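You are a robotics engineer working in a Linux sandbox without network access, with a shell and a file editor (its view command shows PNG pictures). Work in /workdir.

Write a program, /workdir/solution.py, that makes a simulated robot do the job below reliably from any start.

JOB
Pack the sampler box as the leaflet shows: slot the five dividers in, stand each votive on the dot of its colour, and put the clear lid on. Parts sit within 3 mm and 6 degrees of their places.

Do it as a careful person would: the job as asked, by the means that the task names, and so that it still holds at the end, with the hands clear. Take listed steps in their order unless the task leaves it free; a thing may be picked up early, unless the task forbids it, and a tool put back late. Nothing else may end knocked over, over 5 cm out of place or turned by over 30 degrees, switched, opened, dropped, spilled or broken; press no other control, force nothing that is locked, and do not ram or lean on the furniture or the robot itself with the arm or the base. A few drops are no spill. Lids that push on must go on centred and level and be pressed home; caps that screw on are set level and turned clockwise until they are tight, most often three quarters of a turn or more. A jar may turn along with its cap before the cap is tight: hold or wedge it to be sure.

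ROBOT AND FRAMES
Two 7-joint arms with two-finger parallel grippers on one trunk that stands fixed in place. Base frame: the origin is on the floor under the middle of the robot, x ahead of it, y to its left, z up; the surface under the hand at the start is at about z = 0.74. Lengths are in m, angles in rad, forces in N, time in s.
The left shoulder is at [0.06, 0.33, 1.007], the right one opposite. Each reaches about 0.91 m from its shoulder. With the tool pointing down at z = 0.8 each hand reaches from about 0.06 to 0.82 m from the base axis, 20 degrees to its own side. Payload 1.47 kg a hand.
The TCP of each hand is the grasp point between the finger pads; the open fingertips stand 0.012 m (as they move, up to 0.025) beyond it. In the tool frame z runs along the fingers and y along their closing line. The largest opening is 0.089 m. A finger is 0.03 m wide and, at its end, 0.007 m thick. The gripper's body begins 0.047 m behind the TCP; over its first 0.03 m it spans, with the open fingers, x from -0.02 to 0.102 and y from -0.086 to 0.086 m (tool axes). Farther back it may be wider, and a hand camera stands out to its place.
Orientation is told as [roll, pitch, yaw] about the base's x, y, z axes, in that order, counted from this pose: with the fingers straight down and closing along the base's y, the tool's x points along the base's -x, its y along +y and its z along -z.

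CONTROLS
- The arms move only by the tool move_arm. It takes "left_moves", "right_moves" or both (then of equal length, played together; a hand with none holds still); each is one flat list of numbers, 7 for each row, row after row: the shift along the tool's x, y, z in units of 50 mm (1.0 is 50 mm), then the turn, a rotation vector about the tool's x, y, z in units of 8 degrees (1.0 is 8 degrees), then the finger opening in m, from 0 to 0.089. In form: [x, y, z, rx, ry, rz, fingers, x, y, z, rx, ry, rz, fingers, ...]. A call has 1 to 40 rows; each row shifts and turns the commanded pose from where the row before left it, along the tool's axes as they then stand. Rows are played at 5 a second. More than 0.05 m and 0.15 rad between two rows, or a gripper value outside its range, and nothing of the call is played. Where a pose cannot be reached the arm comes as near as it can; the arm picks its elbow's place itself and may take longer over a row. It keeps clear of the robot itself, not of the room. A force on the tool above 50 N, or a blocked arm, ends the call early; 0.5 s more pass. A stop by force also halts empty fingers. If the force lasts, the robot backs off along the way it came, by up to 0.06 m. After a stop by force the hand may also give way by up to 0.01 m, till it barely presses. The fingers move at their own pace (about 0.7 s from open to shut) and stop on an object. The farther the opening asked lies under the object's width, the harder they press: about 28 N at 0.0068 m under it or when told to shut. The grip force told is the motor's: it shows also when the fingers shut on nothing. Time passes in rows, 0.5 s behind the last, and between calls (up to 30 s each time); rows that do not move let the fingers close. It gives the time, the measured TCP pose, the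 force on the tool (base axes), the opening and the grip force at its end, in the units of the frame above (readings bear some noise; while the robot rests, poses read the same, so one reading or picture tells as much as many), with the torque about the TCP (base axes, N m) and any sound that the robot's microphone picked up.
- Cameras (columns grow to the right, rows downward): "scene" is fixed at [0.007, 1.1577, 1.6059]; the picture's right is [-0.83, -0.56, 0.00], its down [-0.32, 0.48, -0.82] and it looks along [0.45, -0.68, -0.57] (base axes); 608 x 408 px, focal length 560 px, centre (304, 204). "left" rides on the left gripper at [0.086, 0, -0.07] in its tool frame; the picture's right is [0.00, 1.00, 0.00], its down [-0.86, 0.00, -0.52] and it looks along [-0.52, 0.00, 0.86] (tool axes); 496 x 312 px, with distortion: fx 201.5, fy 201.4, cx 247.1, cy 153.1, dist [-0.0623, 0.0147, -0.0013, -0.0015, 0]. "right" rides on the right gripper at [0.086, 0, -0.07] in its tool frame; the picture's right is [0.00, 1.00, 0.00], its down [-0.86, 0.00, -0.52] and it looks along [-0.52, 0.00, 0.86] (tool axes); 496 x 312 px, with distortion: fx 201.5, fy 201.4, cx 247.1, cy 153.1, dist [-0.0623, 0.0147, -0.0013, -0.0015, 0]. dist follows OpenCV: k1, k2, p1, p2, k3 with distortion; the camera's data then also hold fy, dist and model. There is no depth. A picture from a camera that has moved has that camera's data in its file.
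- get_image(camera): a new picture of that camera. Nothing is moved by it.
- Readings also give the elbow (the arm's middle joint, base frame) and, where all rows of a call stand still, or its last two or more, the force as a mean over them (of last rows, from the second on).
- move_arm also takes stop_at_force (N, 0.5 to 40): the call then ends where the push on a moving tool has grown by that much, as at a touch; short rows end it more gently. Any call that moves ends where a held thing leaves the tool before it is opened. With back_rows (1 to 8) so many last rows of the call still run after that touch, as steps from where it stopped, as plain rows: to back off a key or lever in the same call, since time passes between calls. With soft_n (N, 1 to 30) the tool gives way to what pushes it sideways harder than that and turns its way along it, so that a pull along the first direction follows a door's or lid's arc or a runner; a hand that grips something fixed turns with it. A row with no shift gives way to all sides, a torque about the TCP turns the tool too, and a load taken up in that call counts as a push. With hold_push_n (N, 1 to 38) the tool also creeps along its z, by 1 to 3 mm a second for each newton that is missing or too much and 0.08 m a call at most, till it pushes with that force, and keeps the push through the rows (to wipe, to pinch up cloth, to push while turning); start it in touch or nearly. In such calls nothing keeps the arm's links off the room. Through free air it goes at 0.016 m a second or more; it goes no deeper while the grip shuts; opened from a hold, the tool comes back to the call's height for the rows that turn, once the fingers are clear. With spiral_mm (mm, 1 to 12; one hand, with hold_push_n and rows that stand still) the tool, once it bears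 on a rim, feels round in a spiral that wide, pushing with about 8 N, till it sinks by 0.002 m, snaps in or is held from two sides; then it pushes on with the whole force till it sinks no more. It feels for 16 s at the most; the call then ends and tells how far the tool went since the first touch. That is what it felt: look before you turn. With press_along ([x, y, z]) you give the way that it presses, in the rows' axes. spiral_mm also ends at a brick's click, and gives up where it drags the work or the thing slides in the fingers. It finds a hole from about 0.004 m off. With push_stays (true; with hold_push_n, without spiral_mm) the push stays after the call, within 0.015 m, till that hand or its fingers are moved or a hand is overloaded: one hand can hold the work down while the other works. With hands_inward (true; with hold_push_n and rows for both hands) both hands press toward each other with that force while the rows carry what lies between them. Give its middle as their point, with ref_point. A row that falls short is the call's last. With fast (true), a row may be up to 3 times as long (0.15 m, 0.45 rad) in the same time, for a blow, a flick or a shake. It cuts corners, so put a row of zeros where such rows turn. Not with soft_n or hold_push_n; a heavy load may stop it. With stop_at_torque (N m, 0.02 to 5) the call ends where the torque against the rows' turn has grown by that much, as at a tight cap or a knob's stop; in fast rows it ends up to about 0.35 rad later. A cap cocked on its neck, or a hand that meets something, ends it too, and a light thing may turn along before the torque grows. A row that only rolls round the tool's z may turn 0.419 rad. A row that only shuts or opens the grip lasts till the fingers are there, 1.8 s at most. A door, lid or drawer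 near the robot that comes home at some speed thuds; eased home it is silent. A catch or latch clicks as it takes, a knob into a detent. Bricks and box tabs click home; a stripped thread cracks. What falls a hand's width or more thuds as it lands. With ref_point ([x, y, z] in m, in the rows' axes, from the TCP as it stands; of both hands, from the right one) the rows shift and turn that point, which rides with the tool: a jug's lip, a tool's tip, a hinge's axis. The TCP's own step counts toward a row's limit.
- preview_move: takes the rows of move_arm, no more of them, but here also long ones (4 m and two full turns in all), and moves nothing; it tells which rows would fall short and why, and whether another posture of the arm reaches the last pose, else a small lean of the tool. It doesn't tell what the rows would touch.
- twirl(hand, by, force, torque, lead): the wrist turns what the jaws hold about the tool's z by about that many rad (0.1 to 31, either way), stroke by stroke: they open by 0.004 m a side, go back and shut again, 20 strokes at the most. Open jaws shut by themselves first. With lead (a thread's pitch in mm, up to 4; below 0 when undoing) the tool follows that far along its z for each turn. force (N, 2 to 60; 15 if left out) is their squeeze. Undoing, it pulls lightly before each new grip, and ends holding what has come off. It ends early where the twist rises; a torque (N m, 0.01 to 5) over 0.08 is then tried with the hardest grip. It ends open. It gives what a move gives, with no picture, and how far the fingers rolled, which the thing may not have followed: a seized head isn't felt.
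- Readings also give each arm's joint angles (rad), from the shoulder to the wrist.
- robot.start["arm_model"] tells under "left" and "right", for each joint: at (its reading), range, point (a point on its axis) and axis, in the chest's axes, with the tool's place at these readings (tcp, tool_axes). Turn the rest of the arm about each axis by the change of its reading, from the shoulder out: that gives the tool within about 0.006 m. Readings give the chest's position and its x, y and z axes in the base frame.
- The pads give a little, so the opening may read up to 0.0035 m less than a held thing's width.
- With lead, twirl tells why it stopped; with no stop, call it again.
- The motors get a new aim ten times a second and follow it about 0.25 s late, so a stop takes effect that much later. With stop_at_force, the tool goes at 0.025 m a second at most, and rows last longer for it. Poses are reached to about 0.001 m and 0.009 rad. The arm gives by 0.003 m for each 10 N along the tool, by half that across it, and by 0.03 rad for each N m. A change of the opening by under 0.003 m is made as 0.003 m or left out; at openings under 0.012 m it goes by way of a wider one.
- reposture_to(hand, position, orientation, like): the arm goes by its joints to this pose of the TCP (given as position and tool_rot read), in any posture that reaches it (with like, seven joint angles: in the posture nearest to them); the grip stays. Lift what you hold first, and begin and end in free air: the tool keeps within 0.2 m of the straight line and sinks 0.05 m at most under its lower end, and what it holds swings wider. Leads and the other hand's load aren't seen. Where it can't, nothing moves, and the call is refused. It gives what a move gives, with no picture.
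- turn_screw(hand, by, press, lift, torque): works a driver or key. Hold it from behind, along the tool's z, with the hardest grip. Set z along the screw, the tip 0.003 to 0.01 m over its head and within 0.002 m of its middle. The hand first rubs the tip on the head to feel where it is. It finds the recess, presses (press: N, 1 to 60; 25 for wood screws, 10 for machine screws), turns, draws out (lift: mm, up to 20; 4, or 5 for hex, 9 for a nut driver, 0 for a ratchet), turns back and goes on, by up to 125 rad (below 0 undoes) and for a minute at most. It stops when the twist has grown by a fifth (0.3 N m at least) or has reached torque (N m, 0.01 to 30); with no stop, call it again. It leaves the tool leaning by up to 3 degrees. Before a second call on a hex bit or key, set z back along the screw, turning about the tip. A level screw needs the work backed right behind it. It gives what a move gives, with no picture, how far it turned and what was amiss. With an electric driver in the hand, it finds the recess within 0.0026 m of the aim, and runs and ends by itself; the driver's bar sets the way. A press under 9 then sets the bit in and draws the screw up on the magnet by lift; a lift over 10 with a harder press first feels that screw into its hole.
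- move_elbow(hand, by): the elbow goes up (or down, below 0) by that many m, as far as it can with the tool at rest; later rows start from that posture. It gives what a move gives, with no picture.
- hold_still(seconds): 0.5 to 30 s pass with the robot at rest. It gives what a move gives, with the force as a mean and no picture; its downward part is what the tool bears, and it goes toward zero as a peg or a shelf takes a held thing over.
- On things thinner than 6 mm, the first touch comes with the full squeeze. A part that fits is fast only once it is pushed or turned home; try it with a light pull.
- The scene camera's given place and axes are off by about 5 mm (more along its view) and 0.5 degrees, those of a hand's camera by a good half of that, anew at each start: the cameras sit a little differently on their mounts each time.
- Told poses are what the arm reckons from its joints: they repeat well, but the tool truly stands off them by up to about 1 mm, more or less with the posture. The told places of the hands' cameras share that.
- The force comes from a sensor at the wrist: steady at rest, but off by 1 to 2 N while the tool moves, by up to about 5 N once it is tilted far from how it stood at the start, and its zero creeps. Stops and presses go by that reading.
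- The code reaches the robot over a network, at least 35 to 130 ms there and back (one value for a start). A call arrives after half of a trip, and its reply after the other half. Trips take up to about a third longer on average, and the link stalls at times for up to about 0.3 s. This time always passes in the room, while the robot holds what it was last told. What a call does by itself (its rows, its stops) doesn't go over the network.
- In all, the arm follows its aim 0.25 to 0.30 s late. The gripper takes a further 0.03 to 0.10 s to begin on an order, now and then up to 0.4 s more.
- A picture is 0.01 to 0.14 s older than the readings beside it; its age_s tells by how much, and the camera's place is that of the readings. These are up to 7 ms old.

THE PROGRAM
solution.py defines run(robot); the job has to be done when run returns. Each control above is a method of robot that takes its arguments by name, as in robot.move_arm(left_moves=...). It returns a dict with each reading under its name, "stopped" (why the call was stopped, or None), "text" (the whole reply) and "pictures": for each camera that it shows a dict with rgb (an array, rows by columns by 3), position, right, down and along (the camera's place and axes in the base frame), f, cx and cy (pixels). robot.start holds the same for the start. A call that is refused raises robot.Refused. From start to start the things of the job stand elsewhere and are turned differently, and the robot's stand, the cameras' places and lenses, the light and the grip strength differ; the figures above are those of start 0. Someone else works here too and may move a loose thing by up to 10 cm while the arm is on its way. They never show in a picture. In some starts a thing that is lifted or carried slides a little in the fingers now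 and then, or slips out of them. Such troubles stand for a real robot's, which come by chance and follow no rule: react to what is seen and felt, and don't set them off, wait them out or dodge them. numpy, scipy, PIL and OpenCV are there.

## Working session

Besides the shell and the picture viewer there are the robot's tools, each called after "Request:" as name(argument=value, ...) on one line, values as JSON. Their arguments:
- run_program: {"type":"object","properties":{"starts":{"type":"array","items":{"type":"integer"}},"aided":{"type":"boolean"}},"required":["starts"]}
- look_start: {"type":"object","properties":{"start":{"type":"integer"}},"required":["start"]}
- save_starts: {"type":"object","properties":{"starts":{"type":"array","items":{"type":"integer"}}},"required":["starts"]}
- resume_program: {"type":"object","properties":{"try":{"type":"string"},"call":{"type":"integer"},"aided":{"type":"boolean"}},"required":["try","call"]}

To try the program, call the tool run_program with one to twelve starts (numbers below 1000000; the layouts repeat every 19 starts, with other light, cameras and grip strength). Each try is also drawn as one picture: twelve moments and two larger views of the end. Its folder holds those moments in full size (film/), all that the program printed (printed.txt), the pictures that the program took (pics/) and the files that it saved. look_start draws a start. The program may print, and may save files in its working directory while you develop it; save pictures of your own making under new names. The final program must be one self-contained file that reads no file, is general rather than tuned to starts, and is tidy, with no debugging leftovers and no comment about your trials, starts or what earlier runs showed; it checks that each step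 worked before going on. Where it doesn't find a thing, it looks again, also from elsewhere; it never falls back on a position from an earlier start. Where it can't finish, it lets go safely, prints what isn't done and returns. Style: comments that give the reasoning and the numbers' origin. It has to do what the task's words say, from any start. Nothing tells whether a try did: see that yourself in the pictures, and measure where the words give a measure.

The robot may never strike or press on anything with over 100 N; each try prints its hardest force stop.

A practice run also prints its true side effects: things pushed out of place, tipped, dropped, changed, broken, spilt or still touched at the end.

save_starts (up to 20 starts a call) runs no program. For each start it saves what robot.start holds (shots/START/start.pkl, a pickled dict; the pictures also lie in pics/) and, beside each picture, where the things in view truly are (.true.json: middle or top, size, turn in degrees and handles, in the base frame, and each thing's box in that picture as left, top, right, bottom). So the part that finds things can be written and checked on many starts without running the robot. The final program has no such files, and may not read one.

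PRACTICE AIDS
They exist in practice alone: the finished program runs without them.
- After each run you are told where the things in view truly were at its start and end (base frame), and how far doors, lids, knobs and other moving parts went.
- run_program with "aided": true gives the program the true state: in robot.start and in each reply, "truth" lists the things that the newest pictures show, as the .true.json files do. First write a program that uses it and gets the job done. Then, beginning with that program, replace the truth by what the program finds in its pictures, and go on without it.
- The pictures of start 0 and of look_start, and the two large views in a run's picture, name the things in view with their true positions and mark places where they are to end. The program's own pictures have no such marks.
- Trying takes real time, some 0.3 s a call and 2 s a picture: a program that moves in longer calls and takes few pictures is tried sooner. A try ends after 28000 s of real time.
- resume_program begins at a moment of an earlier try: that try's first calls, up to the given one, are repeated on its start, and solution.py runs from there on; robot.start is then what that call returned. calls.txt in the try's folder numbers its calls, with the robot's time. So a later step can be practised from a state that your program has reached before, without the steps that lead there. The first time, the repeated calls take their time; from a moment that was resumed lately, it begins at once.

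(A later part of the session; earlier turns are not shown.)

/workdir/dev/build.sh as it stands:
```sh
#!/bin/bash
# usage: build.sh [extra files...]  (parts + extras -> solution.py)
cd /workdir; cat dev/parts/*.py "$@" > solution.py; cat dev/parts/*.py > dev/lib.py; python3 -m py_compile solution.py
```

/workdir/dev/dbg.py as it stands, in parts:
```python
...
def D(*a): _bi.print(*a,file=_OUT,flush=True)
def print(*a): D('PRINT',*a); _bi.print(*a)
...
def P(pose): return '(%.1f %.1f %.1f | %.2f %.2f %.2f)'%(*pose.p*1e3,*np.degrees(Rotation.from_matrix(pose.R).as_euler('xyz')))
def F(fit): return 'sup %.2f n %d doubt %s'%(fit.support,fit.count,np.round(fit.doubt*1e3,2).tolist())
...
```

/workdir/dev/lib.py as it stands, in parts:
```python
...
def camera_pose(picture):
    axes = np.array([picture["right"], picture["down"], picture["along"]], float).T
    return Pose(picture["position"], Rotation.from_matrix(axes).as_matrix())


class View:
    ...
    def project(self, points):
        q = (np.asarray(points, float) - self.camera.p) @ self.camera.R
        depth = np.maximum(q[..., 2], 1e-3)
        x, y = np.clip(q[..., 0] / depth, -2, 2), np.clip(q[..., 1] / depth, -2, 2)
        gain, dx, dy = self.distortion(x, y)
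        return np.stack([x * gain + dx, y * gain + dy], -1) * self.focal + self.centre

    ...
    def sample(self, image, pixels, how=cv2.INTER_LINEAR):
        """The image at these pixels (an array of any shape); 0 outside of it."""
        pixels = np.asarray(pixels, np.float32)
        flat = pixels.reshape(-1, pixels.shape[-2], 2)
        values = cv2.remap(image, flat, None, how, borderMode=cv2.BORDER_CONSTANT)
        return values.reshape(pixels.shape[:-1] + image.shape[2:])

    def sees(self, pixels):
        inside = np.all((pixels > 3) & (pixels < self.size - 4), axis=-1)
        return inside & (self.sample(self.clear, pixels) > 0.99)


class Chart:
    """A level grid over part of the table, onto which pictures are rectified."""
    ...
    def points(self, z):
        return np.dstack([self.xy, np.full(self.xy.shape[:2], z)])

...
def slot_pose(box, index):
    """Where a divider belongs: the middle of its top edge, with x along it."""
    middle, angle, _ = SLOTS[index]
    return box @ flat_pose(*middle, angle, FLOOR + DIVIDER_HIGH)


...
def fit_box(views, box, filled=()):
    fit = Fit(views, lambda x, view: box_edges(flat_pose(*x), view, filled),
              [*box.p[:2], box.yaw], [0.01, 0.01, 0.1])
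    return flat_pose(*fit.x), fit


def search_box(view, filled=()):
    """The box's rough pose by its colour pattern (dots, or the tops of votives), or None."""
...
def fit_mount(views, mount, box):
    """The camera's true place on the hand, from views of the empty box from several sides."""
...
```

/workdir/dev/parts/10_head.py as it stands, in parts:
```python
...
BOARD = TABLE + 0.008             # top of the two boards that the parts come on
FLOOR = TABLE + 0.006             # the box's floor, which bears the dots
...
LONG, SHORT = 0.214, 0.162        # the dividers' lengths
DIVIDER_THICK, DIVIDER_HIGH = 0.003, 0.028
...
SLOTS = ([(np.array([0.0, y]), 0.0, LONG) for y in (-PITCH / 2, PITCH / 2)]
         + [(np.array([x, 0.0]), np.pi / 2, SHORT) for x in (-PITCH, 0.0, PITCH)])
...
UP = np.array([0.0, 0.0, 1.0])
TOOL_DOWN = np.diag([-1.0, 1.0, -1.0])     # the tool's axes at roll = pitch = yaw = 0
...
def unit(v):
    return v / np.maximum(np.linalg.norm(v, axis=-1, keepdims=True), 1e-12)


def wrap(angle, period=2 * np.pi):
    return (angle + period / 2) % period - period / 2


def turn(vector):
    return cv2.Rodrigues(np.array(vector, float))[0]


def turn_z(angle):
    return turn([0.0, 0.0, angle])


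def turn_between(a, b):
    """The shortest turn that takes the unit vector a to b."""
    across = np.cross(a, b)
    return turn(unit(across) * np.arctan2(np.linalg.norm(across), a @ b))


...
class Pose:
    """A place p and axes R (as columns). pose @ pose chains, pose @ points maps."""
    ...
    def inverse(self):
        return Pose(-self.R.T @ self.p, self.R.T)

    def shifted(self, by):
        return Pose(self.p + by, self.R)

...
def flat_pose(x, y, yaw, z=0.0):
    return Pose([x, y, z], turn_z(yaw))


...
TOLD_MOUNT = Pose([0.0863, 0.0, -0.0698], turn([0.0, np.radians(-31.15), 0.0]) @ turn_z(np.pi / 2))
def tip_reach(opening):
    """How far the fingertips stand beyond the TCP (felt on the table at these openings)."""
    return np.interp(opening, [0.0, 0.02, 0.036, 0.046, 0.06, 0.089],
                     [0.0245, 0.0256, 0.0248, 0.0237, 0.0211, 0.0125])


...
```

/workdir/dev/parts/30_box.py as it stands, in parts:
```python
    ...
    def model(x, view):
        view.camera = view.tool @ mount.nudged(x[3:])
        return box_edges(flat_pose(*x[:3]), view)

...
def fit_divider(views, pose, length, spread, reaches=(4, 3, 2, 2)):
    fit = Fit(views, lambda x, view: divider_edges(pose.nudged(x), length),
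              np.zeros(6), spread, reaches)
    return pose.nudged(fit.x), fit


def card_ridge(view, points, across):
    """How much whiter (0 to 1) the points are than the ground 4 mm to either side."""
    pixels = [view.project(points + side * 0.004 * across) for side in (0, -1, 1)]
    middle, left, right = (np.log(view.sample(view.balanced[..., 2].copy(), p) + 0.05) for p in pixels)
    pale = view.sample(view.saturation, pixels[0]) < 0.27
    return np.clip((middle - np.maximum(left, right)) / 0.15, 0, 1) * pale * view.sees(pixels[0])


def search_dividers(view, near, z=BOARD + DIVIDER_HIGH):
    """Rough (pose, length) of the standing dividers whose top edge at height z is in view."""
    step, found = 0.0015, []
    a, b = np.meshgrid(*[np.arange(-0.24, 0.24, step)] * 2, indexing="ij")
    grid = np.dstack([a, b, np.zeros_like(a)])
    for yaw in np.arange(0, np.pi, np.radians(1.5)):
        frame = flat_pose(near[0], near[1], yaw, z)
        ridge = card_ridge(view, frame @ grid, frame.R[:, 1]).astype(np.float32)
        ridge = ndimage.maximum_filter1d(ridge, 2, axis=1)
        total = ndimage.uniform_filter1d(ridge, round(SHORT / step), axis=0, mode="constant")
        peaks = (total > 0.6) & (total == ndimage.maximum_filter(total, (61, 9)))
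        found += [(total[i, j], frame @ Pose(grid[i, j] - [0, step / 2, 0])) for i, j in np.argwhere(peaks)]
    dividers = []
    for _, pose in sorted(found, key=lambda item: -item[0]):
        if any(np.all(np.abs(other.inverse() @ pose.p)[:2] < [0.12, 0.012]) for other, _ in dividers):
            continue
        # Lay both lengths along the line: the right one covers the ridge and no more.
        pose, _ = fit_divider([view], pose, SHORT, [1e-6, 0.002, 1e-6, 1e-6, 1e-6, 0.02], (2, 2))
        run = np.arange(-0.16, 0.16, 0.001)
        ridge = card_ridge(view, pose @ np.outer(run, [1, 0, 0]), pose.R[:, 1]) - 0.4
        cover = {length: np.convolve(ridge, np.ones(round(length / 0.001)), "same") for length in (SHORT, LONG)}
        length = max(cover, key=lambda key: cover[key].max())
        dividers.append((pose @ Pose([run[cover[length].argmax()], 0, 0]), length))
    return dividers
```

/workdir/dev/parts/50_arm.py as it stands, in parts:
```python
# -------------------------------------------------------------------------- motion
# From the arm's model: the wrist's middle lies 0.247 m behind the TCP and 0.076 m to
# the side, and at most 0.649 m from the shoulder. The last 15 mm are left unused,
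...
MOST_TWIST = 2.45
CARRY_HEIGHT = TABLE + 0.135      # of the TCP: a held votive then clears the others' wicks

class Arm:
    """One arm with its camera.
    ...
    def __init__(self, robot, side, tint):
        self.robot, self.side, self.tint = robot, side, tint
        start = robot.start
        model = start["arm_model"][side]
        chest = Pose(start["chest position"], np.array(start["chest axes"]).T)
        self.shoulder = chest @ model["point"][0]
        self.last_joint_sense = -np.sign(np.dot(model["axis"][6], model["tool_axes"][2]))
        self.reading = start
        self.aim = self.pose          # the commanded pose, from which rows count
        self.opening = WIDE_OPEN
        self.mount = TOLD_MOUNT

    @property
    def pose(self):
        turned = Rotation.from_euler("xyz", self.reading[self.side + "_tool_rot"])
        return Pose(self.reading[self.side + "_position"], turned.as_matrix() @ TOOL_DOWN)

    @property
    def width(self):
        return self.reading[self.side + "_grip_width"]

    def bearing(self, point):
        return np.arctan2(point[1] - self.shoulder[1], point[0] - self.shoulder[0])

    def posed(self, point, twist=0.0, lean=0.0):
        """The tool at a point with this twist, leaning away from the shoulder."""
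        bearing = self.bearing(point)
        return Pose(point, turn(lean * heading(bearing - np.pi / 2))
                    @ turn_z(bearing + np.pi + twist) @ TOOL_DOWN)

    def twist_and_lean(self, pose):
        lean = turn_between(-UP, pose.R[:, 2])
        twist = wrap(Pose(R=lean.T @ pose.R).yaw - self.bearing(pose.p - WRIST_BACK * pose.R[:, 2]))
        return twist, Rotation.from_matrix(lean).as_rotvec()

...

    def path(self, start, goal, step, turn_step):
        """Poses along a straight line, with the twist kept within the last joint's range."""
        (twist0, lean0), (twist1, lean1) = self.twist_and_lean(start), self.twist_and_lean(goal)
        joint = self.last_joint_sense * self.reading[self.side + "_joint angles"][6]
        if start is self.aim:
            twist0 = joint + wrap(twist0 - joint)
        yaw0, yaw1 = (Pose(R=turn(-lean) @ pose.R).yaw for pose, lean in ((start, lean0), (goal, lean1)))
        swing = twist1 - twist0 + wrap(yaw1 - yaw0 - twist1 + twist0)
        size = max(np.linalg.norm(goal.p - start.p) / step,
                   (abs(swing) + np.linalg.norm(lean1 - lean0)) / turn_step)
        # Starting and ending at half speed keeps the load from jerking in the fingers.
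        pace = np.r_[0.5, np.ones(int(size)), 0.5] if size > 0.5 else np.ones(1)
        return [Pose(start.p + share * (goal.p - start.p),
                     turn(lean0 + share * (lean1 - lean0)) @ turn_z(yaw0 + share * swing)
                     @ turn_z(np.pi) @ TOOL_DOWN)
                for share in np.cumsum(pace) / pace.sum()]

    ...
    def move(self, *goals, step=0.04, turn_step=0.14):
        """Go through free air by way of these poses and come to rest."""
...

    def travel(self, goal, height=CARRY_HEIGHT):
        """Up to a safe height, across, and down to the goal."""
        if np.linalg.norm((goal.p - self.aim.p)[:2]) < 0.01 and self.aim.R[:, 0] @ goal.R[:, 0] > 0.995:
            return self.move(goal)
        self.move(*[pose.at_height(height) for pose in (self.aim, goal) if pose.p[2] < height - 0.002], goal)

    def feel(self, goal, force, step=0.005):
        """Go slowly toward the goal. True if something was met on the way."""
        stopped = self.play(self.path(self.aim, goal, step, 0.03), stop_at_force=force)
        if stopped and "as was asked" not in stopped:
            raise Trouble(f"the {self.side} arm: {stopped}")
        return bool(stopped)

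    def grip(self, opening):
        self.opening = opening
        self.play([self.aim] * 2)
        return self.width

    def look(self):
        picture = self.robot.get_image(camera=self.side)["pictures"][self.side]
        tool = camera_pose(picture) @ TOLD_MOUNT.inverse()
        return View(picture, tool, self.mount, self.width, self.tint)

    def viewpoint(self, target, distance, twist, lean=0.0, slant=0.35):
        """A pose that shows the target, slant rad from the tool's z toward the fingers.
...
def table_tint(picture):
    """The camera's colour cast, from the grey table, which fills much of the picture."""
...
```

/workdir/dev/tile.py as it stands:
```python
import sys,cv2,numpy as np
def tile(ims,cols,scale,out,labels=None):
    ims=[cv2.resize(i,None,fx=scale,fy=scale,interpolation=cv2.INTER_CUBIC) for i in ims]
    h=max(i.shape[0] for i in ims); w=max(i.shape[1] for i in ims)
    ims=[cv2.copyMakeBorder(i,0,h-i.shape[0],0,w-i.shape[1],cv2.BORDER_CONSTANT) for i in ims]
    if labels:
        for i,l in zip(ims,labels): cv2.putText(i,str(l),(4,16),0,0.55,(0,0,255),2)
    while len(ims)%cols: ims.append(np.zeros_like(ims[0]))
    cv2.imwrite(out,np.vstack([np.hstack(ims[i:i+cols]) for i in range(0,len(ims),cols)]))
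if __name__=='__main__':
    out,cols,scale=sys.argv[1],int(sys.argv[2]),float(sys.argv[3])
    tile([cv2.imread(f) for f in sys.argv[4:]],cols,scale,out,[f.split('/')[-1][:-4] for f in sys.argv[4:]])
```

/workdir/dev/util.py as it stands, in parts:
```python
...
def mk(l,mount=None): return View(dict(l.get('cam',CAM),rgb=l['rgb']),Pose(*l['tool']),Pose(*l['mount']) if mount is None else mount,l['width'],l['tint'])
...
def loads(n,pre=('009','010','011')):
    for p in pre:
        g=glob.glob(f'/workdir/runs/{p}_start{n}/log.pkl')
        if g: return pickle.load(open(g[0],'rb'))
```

View /workdir/v/a.png

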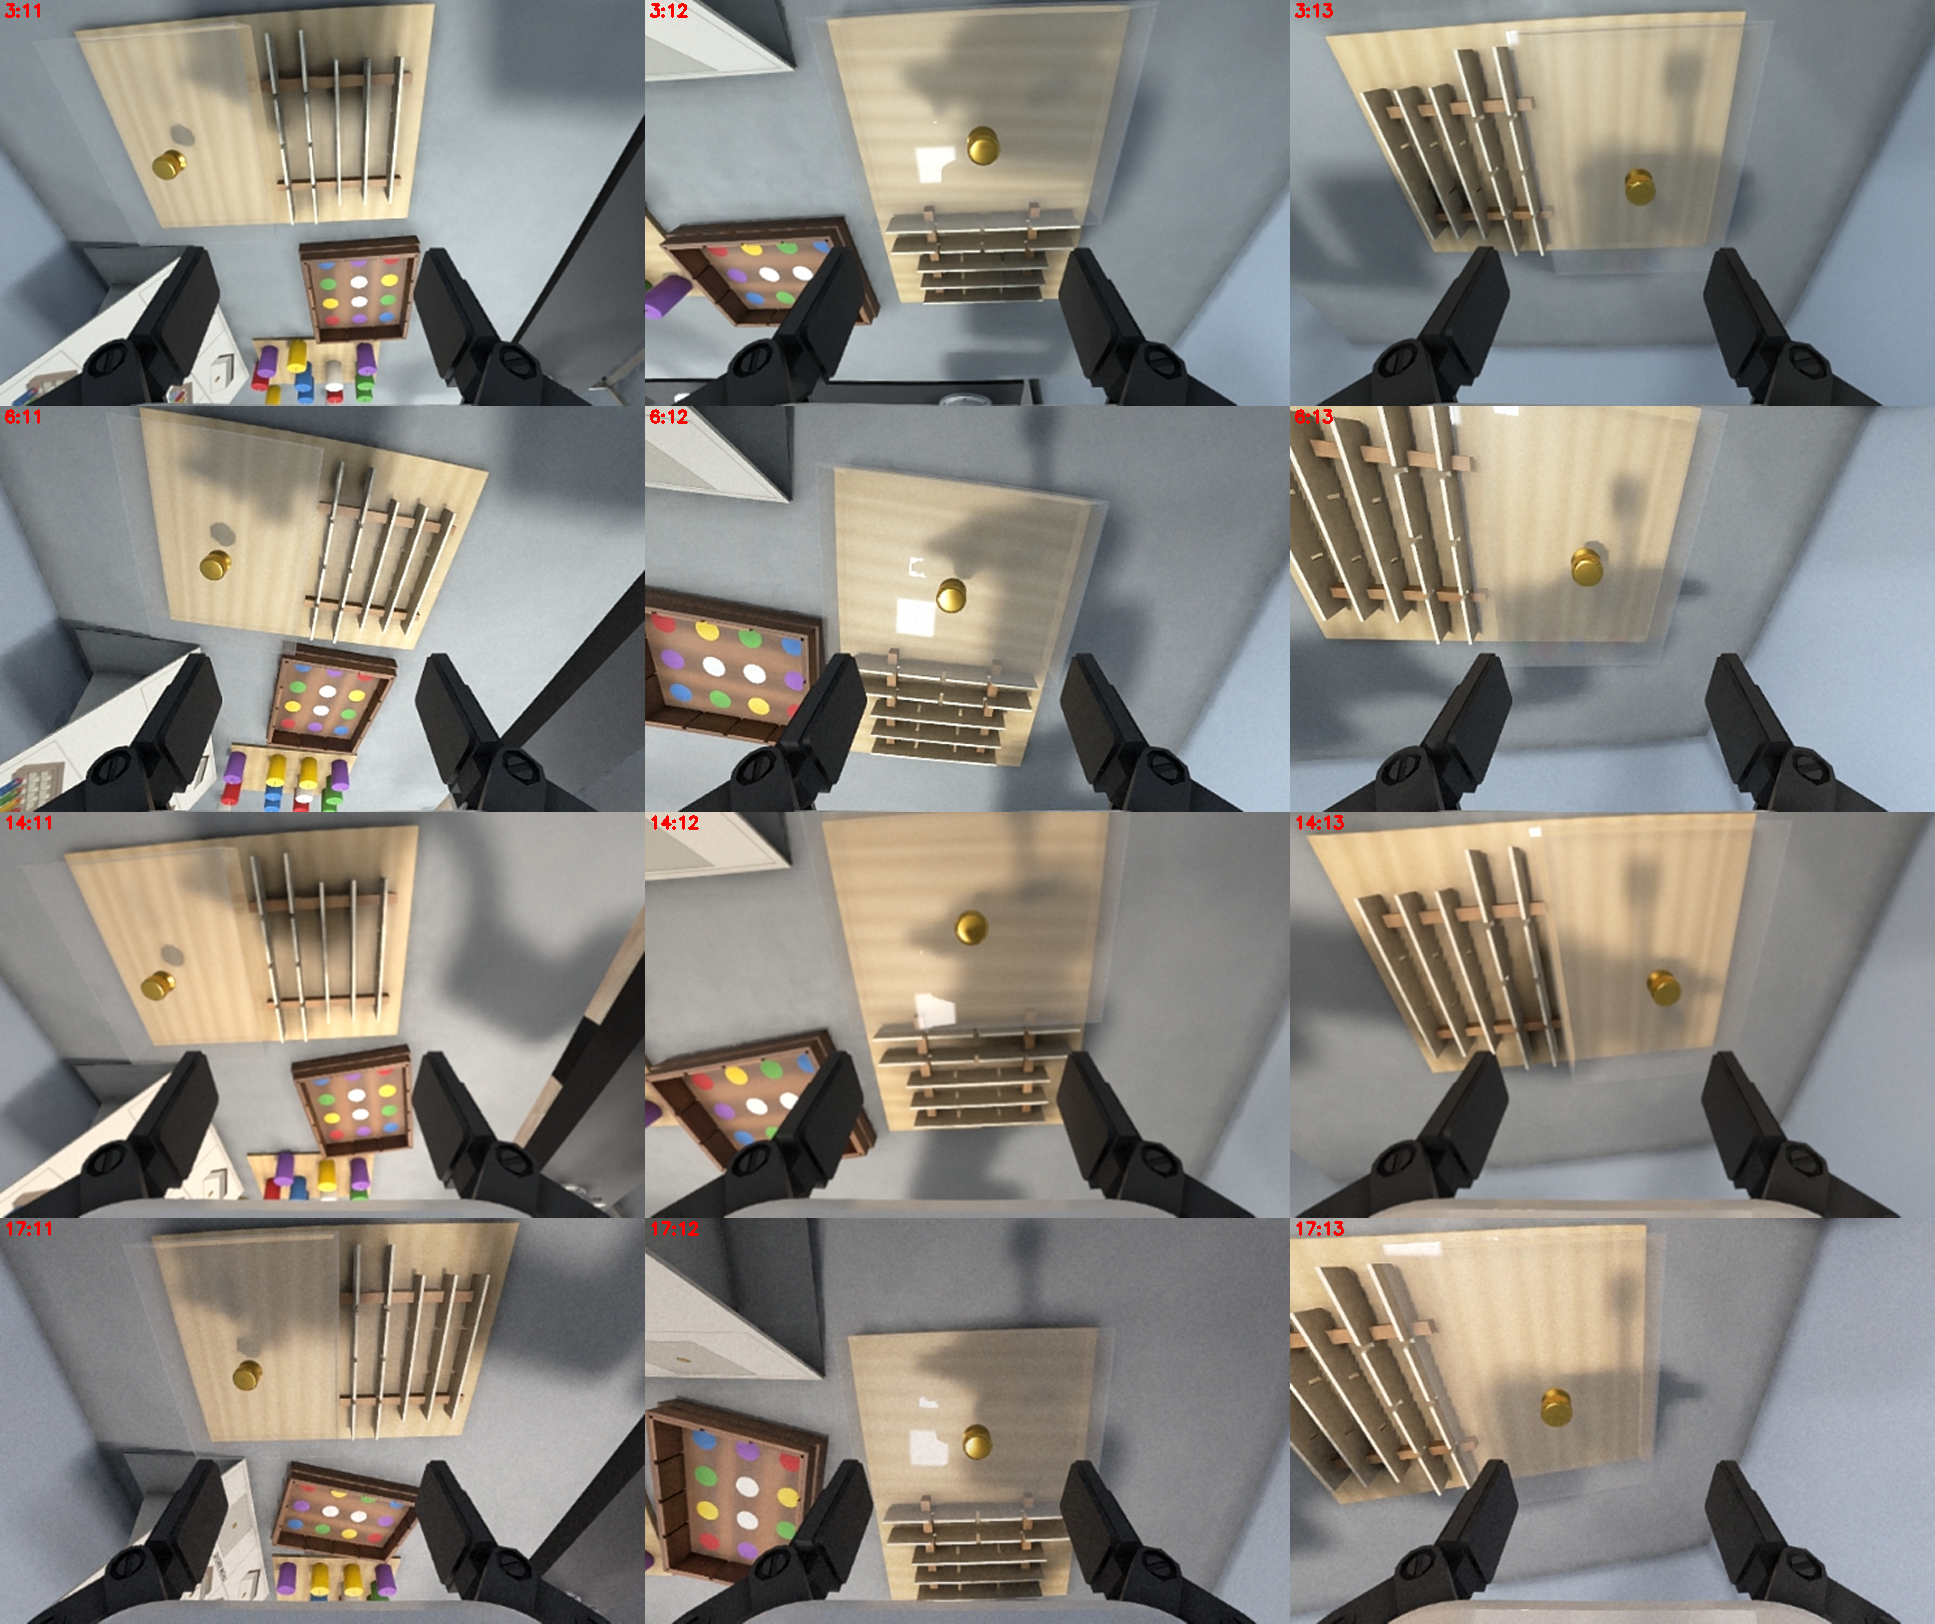

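```bash
cd /workdir; python3 - <<'E'
p='dev/parts/50_arm.py'; s=open(p).read()
a=s.index('# From the arm'); b=s.index('CARRY_HEIGHT =')
s=s[:a]+'''# From the arm's model: the lengths from shoulder to elbow and on to the wrist, the angle
# by which the forearm's axis dips under that second line, and where the wrist's middle
# lies from the TCP. Of the full span of 0.649 m the last 15 mm are left unused, since an
# arm that is almost straight is slow and coarse.
UPPER_ARM, FOREARM, FOREARM_DIP = 0.2977, 0.3512, 0.2225
WRIST_BACK, WRIST_SIDE, ARM_SPAN = 0.247, 0.076, 0.634
# The last joint ends at 3.05 rad, and beyond 2.45 rad the arm swings its elbow out
# to spare it, which could bring the forearm to the wall beside the table.
MOST_TWIST = 2.45
'''+s[b:]
a=s.index('    def twist_and_lean'); b=s.index('    def path')
s=s[:a]+'''    def posture(self, pose):
        """With the elbow up: the span from shoulder to wrist, the wrist's bend, the twist."""
        along = pose.R[:, 2]
        flange = forearm = pose.p - WRIST_BACK * along - self.shoulder
        for _ in range(4):
            side = unit(forearm - along * (forearm @ along))
            wrist = flange - WRIST_SIDE * side
            span, out = np.linalg.norm(wrist), unit(wrist)
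            dip = FOREARM_DIP + np.arccos(np.clip(
                (span ** 2 + FOREARM ** 2 - UPPER_ARM ** 2) / (2 * span * FOREARM), -1, 1))
            forearm = np.cos(dip) * out - np.sin(dip) * unit(UP - out * out[2])
        twist = np.arctan2(np.cross(pose.R[:, 0], side) @ along, pose.R[:, 0] @ side)
        return span, np.arccos(np.clip(forearm @ along, -1, 1)), twist

    def reaches(self, pose):
        # A wrist that is nearly straight swings wildly for a small turn of the tool.
        span, bend, twist = self.posture(pose)
        return 0.22 < span < ARM_SPAN and bend > 0.35 and abs(twist) < MOST_TWIST

'''+s[b:]
s=s.replace('''        (twist0, lean0), (twist1, lean1) = self.twist_and_lean(start), self.twist_and_lean(goal)
        joint = self.last_joint_sense * self.reading[self.side + "_joint angles"][6]
''','''        twist0, twist1 = self.posture(start)[2], self.posture(goal)[2]
        lean0, lean1 = (Rotation.from_matrix(turn_between(-UP, pose.R[:, 2])).as_rotvec()
                        for pose in (start, goal))
        joint = self.last_joint_sense * self.joints[6]
''')
s=s.replace('''        self.last_joint_sense =''','''        self.first_joint_sense = np.sign(model["axis"][0][2])
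        self.last_joint_sense =''')
s=s.replace('''        self.aim = self.pose          # the commanded pose, from which rows count
''','''        # The commanded pose, from which rows count. The camera's place has less noise
        # than the tool's reading.
        self.aim = camera_pose(start["pictures"][side]) @ TOLD_MOUNT.inverse()
''')
s=s.replace('''    def bearing(self''','''    @property
    def joints(self):
        return self.reading[self.side + "_joint angles"]

    def bearing(self''')
s=s.replace('''    def travel(self''','''    def reposture(self, goal):
        """Go by the joints to a high pose, into the plain posture with the elbow up.

        Left to itself the elbow drifts, and the first joint may then run into its end.
        """
        like = [self.first_joint_sense * self.bearing(goal.p), 0.2, 0.0, 1.7, 0.0, 1.2,
                self.last_joint_sense * self.posture(goal)[2]]
        try:
            self.reading = self.robot.reposture_to(
                hand=self.side, position=goal.p.tolist(), like=[float(q) for q in like],
                orientation=Rotation.from_matrix(goal.R @ TOOL_DOWN).as_euler("xyz").tolist())
        except self.robot.Refused:
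            return self.move(goal)
        self.aim = self.pose if self.reading["stopped"] else goal

    def travel(self''')
open(p,'w').write(s)

p='dev/parts/30_box.py'; s=open(p).read()
a=s.index('def card_ridge')
s=s[:a]+'''def search_dividers(view, near, z=BOARD + DIVIDER_HIGH):
    """Rough (pose, length) of the standing dividers whose top edge at height z is in view."""
    chart = Chart(near[:2] - 0.24, near[:2] + 0.24, 0.0013)
    pixels = view.project(chart.points(z))
    light = np.log(view.sample(view.balanced[..., 2].copy(), pixels) + 0.05)
    pale = ((view.sample(view.saturation, pixels) < 0.27) & view.sees(pixels)).astype(np.float32)
    step, middle, found = chart.step, (len(light) - 1) / 2, []
    for yaw in np.arange(0, np.pi, np.radians(1.5)):
        spin = cv2.getRotationMatrix2D((middle, middle), -np.degrees(yaw), 1)
        turned, allowed = (cv2.warpAffine(layer, spin, layer.shape) for layer in (light, pale))
        # How much whiter (0 to 1) a point is than the ground 4 mm to either side.
        ground = np.maximum(np.roll(turned, 3, 1), np.roll(turned, -3, 1))
        ridge = cv2.dilate(np.clip((turned - ground) / 0.15, 0, 1) * allowed, np.ones((1, 2)))
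        total = cv2.blur(ridge, (1, round(SHORT / step)), borderType=cv2.BORDER_CONSTANT)
        for i, j in np.argwhere((total > 0.6) & (total == cv2.dilate(total, np.ones((71, 11))))):
            # Lay both lengths along the line: the right one covers the ridge and no more.
            cover = {length: np.convolve(ridge[:, j] - 0.4, np.ones(round(length / step)), "same")
                     for length in (SHORT, LONG)}
            length = max(cover, key=lambda key: cover[key].max())
            place = (np.array([cover[length].argmax(), j - 0.5, middle]) - middle) * step
            pose = flat_pose(*(chart.low + middle * step), yaw, z) @ Pose(place)
            found.append((cover[length].max(), pose, length))
    dividers = []
    for _, pose, length in sorted(found, key=lambda item: -item[0]):
        if not any(np.all(np.abs(other.inverse() @ pose.p)[:2] < [0.12, 0.012]) for other, _ in dividers):
            dividers.append((pose, length))
    return dividers


'''
open(p,'w').write(s)
E
dev/build.sh; cd dev; python3 -c "
from util import *
import time
for n in range(19):
    L=loads(n)
    if len(L)<12: continue
    v=mk(L[11]); tr=[t for t in L[11]['truth'] if 'divider' in t['name']]
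    t=time.time(); ds=search_dividers(v,np.array([0.6,tr[0]['centre'][1]+0.03]))
    out=[]
    for p,l in ds:
        p,f=fit_divider([v],p,l,[0.003,0.003,1e-6,1e-6,1e-6,0.03])
        k=min(tr,key=lambda t:np.linalg.norm(np.array(t['centre'][:2])-p.p[:2]))
        out.append('%s%s(%.1f,%.1f,%.1f|%.2f)'%('LS'[l==SHORT],'' if abs(k['size'][0]-l)<0.001 else '!!',*(p.p[:2]-k['centre'][:2])*1e3,np.degrees(wrap(p.yaw-np.radians(k['yaw']),np.pi)),f.support))
    print(n,'%.1fs'%(time.time()-t),*out)
"
```

```text
0 0.7s L(0.2,0.2,0.3|1.00) S(0.6,0.6,0.2|1.00) S(0.4,0.6,0.4|1.00) L(0.3,0.3,0.2|0.98) S(0.7,0.3,0.2|1.00)
1 0.7s L(0.3,1.0,0.6|0.99) L(0.5,0.6,0.7|0.98) S(0.4,0.4,0.8|1.00) S(0.5,0.1,0.9|1.00) S(0.6,2.9,1.0|0.94)
2 0.4s L(-0.9,-0.9,-0.0|0.97) L(-0.8,-0.8,0.1|0.97) S(-0.8,-1.7,0.1|1.00) S(-0.6,-0.3,0.2|1.00) S(-0.7,-0.4,0.1|1.00)
3 0.7s L(-0.1,0.3,0.0|0.97) L(-0.2,0.7,-0.0|1.00) S(-0.0,0.1,0.1|1.00) S(0.2,0.4,0.2|1.00) S(0.1,0.4,0.2|1.00)
4 0.5s L(0.2,-0.6,-0.6|1.00) L(0.4,-0.3,-0.6|0.98) S(0.6,0.2,-0.4|1.00) S(0.4,0.2,-0.4|1.00) S(0.6,0.5,-0.4|1.00)
5 0.5s L(0.3,0.8,0.2|1.00) L(0.4,0.8,0.2|1.00) S(0.5,0.4,0.3|1.00) S(0.7,0.6,0.3|1.00) S(0.9,0.7,0.4|0.99)
6 0.5s L(-0.3,-0.5,0.5|0.97) L(-0.3,-0.4,0.5|0.99) S(-0.3,-0.7,0.6|1.00) S(-0.3,-0.4,0.6|1.00) S(-0.3,-1.6,0.6|1.00)
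7 0.4s L(-0.1,-0.2,-0.1|1.00) L(-0.1,-0.2,-0.0|1.00) S(0.0,0.2,-0.0|1.00) S(-0.0,0.3,-0.0|1.00) S(0.1,0.3,0.0|1.00)
8 0.5s L(-0.2,0.3,0.4|0.97) L(-0.0,0.1,0.5|1.00) S(0.0,-0.1,0.6|1.00) S(-0.0,0.3,0.5|1.00) S(0.1,-0.5,0.5|1.00) L(59.2,-125.4,-89.5|0.28)
10 0.7s L(1.0,-1.5,-0.6|0.91) L(0.9,-1.7,-0.8|0.88) S(0.5,-5.5,-0.4|0.94) S(0.4,-0.4,-0.3|0.91) S(0.7,-0.1,-0.2|0.93)
11 0.7s L(1.0,-0.0,0.2|0.97) L(0.7,-0.3,0.5|0.96) S(0.9,-0.4,0.7|0.83) S(1.2,-0.2,0.6|0.92) S(0.8,0.2,0.5|0.99)
13 0.7s L(0.4,1.2,-0.3|0.99) L(0.2,1.4,-0.3|1.00) S(0.5,1.6,-0.1|1.00) S(0.6,2.5,-0.1|1.00) S(0.5,1.6,-0.1|1.00)
14 0.7s L(-0.1,0.7,-0.2|1.00) L(-0.2,0.7,-0.3|1.00) S(0.0,0.8,-0.0|1.00) S(0.1,1.7,-0.1|1.00) S(-0.1,0.8,-0.1|1.00) S(-3.7,-129.8,86.4|0.22)
15 0.7s L(0.4,0.1,0.2|0.96) L(0.3,0.6,0.2|1.00) S(0.5,0.2,0.2|1.00) S(0.5,-0.9,0.4|1.00) S(0.6,-0.2,0.5|0.92)
16 0.7s S(0.7,0.6,0.3|0.86) L(0.5,0.4,0.1|0.92) S(0.5,0.8,0.3|0.85) L(0.6,0.0,0.1|0.98) S(1.1,0.2,-0.0|0.95)
17 0.7s L(0.1,-0.4,0.1|1.00) S(0.4,0.2,0.2|1.00) S(0.3,0.3,0.1|1.00) L(-0.1,-0.5,0.2|0.98) S(0.5,-0.0,0.1|1.00) S!!(111.5,-106.0,-90.0|0.81)
18 0.7s L(0.3,-1.2,0.6|1.00) S(0.5,-1.7,0.6|1.00) S(0.4,-1.3,0.6|1.00) S!!(0.1,13.6,0.6|0.88) S(0.6,-2.2,0.7|1.00)
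```

```bash
cd /workdir; cat > dev/exp1.py <<'E'
def run(robot):
    L,A=[Arm(robot,s,table_tint(robot.start['pictures'][s])) for s in ('left','right')]
    L.reposture(L.posed([0.33,0.45,1.02],-0.8,0)); D(L.reading['text'])
    A.reposture(A.viewpoint(np.array([0.58,-0.03,FLOOR]),0.36,np.pi/2,0.1)); D(A.reading['text'])
    views=[A.look()]; box=search_box(views[0]); D(P(box))
    for tw,d,lean in [(2.0,0.24,0),(0.7,0.26,0.45),(-0.7,0.2,0),(-1.9,0.24,0.3)]:
        A.move(A.viewpoint(box@[0,0,FLOOR],d,tw,lean)); views.append(A.look())
    A.mount,box,fit=fit_mount(views,A.mount,box); D('mount',np.round(fit.x[3:]*1e3,2),P(box),F(fit))
    near=box.p+[0.02,-0.27,BOARD]
    A.move(A.viewpoint(near,0.32,-np.pi/2)); v=A.look()
    divs=[]
    for p,l in search_dividers(v,near):
        p,f=fit_divider([v],p,l,[0.003,0.003,1e-6,1e-6,1e-6,0.03])
        D(l,P(p),F(f))
        if f.support>0.82: divs.append((p,l))
    divs.sort(key=lambda d:-d[0].p[0])
    offs=[(0,0,0),(0.0012,0,0),(0,0.001,0),(0,-0.0015,0),(0,0,0.015)]
    for k,(mid,ang,length) in enumerate(SLOTS):
        i=[i for i,d in enumerate(divs) if d[1]==length][0]; d,_=divs.pop(i)
        HOLD=Pose([0,0,tip_reach(0.003)-0.017],turn([np.pi,0,0]))
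        def grasp_for(d):
            c=[d@Pose(R=turn_z(a))@HOLD.inverse() for a in (0,np.pi)]
            return min(c,key=lambda g:abs(A.posture(g)[2]+0.3))
        g=grasp_for(d); A.opening=0.008
        A.travel(g.shifted([0,0,0.06])@Pose([0.02,0,0])); v=A.look()
        d,f=fit_divider([v],d,length,[0.003,0.003,1e-4,1e-6,1e-6,0.03]); D('rack',P(d),F(f))
        g=grasp_for(d); A.move(g.shifted([0,0,0.045])); D(A.feel(g,4)); D('w',A.grip(0.0))
        v=A.look(); h,f=fit_divider([v],v.tool@HOLD,length,[0.003,0.001,0.0005,1e-6,0.005,0.01]); D('held',P(v.tool.inverse()@h),F(f))
        A.move(A.aim.shifted([0,0,0.055]),step=0.01)
        g=grasp_for(slot_pose(box,k)); A.travel(g.shifted([0,0,0.036]))
        for it in range(3):
            v=A.look(); box,f=fit_box([v],box); D('box',P(box),F(f))
            h,f=fit_divider([v],v.tool@HOLD,length,[0.003,0.001,0.0005,1e-6,0.005,0.01]); held=v.tool.inverse()@h; D('held',P(held),F(f))
            s=slot_pose(box,k)
            if s.R[:,0]@h.R[:,0]<0: s=s@Pose(R=turn_z(np.pi))
            D('rel',P(s.inverse()@h))
            g=s@flat_pose(*offs[k])@held.inverse()
            if it<2: A.move(g.shifted([0,0,0.033]))
        D('touch',A.feel(g.shifted([0,0,-0.003]),4,0.003), 'rel',P(s.inverse()@A.pose@held)); D(A.reading['text'])
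        A.look()
        A.grip(0.016); A.move(A.aim.shifted([0,0,0.07])); v=A.look()
        box,f=fit_box([v],box); D('box',P(box),F(f))
        d,f=fit_divider([v],slot_pose(box,k),length,[0.002,0.002,0.002,1e-6,0.02,0.02]); D('seat',P(slot_pose(box,k).inverse()@d),F(f))
    A.opening=0.089
    A.travel(A.viewpoint(box@[0,0,FLOOR],0.22,1.0)); A.look()
E
dev/build.sh dev/exp1.py dev/dbg.py
```

```text
(no output)
```

Request:
run_program(starts=[0], aided=true)

```text
start 0: the program ran to its end; ended at 148 s after 105 calls; force stops 0; side effects: none; picture: runs/012_start0/film.png
truly, at the start (base frame, m): sampler box middle [0.575, 0.094, 0.757], turned -83.0 degrees; long divider middle [0.619, -0.173, 0.762], turned -90.0 degrees; long divider middle [0.588, -0.173, 0.762], turned -90.0 degrees; short divider middle [0.557, -0.173, 0.762], turned -90.0 degrees; short divider middle [0.526, -0.173, 0.762], turned -90.0 degrees; short divider middle [0.495, -0.173, 0.762], turned -90.0 degrees; votive middle [0.577, 0.42, 0.773], turned -90.0 degrees; votive middle [0.644, 0.286, 0.773], turned -90.0 degrees; votive middle [0.51, 0.353, 0.773], turned -90.0 degrees; votive middle [0.644, 0.42, 0.773], turned -90.0 degrees; votive middle [0.742, 0.265, 0.773], turned -10.0 degrees; votive middle [0.577, 0.353, 0.773], turned -90.0 degrees; votive middle [0.806, 0.451, 0.765], turned 96.0 degrees; votive middle [0.51, 0.286, 0.773], turned -90.0 degrees; votive middle [0.644, 0.353, 0.773], turned -90.0 degrees; votive middle [0.51, 0.42, 0.773], turned -90.0 degrees
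truly, at the end (base frame, m): sampler box middle [0.574, 0.093, 0.757], turned -84.0 degrees; long divider middle [0.599, 0.096, 0.761], turned 96.0 degrees; long divider middle [0.548, 0.09, 0.761], turned 96.0 degrees; short divider middle [0.578, 0.041, 0.779], turned -174.0 degrees; short divider middle [0.573, 0.093, 0.761], turned -174.0 degrees; short divider middle [0.567, 0.144, 0.779], turned -173.0 degrees; votive middle [0.577, 0.42, 0.773], turned -90.0 degrees; votive middle [0.644, 0.286, 0.773], turned -90.0 degrees; votive middle [0.51, 0.353, 0.773], turned -90.0 degrees; votive middle [0.644, 0.42, 0.773], turned -90.0 degrees; votive middle [0.742, 0.265, 0.773], turned -10.0 degrees; votive middle [0.577, 0.353, 0.773], turned -90.0 degrees; votive middle [0.806, 0.451, 0.765], turned 96.0 degrees; votive middle [0.51, 0.286, 0.773], turned -90.0 degrees; votive middle [0.644, 0.353, 0.773], turned -90.0 degrees; votive middle [0.51, 0.42, 0.773], turned -90.0 degrees
```

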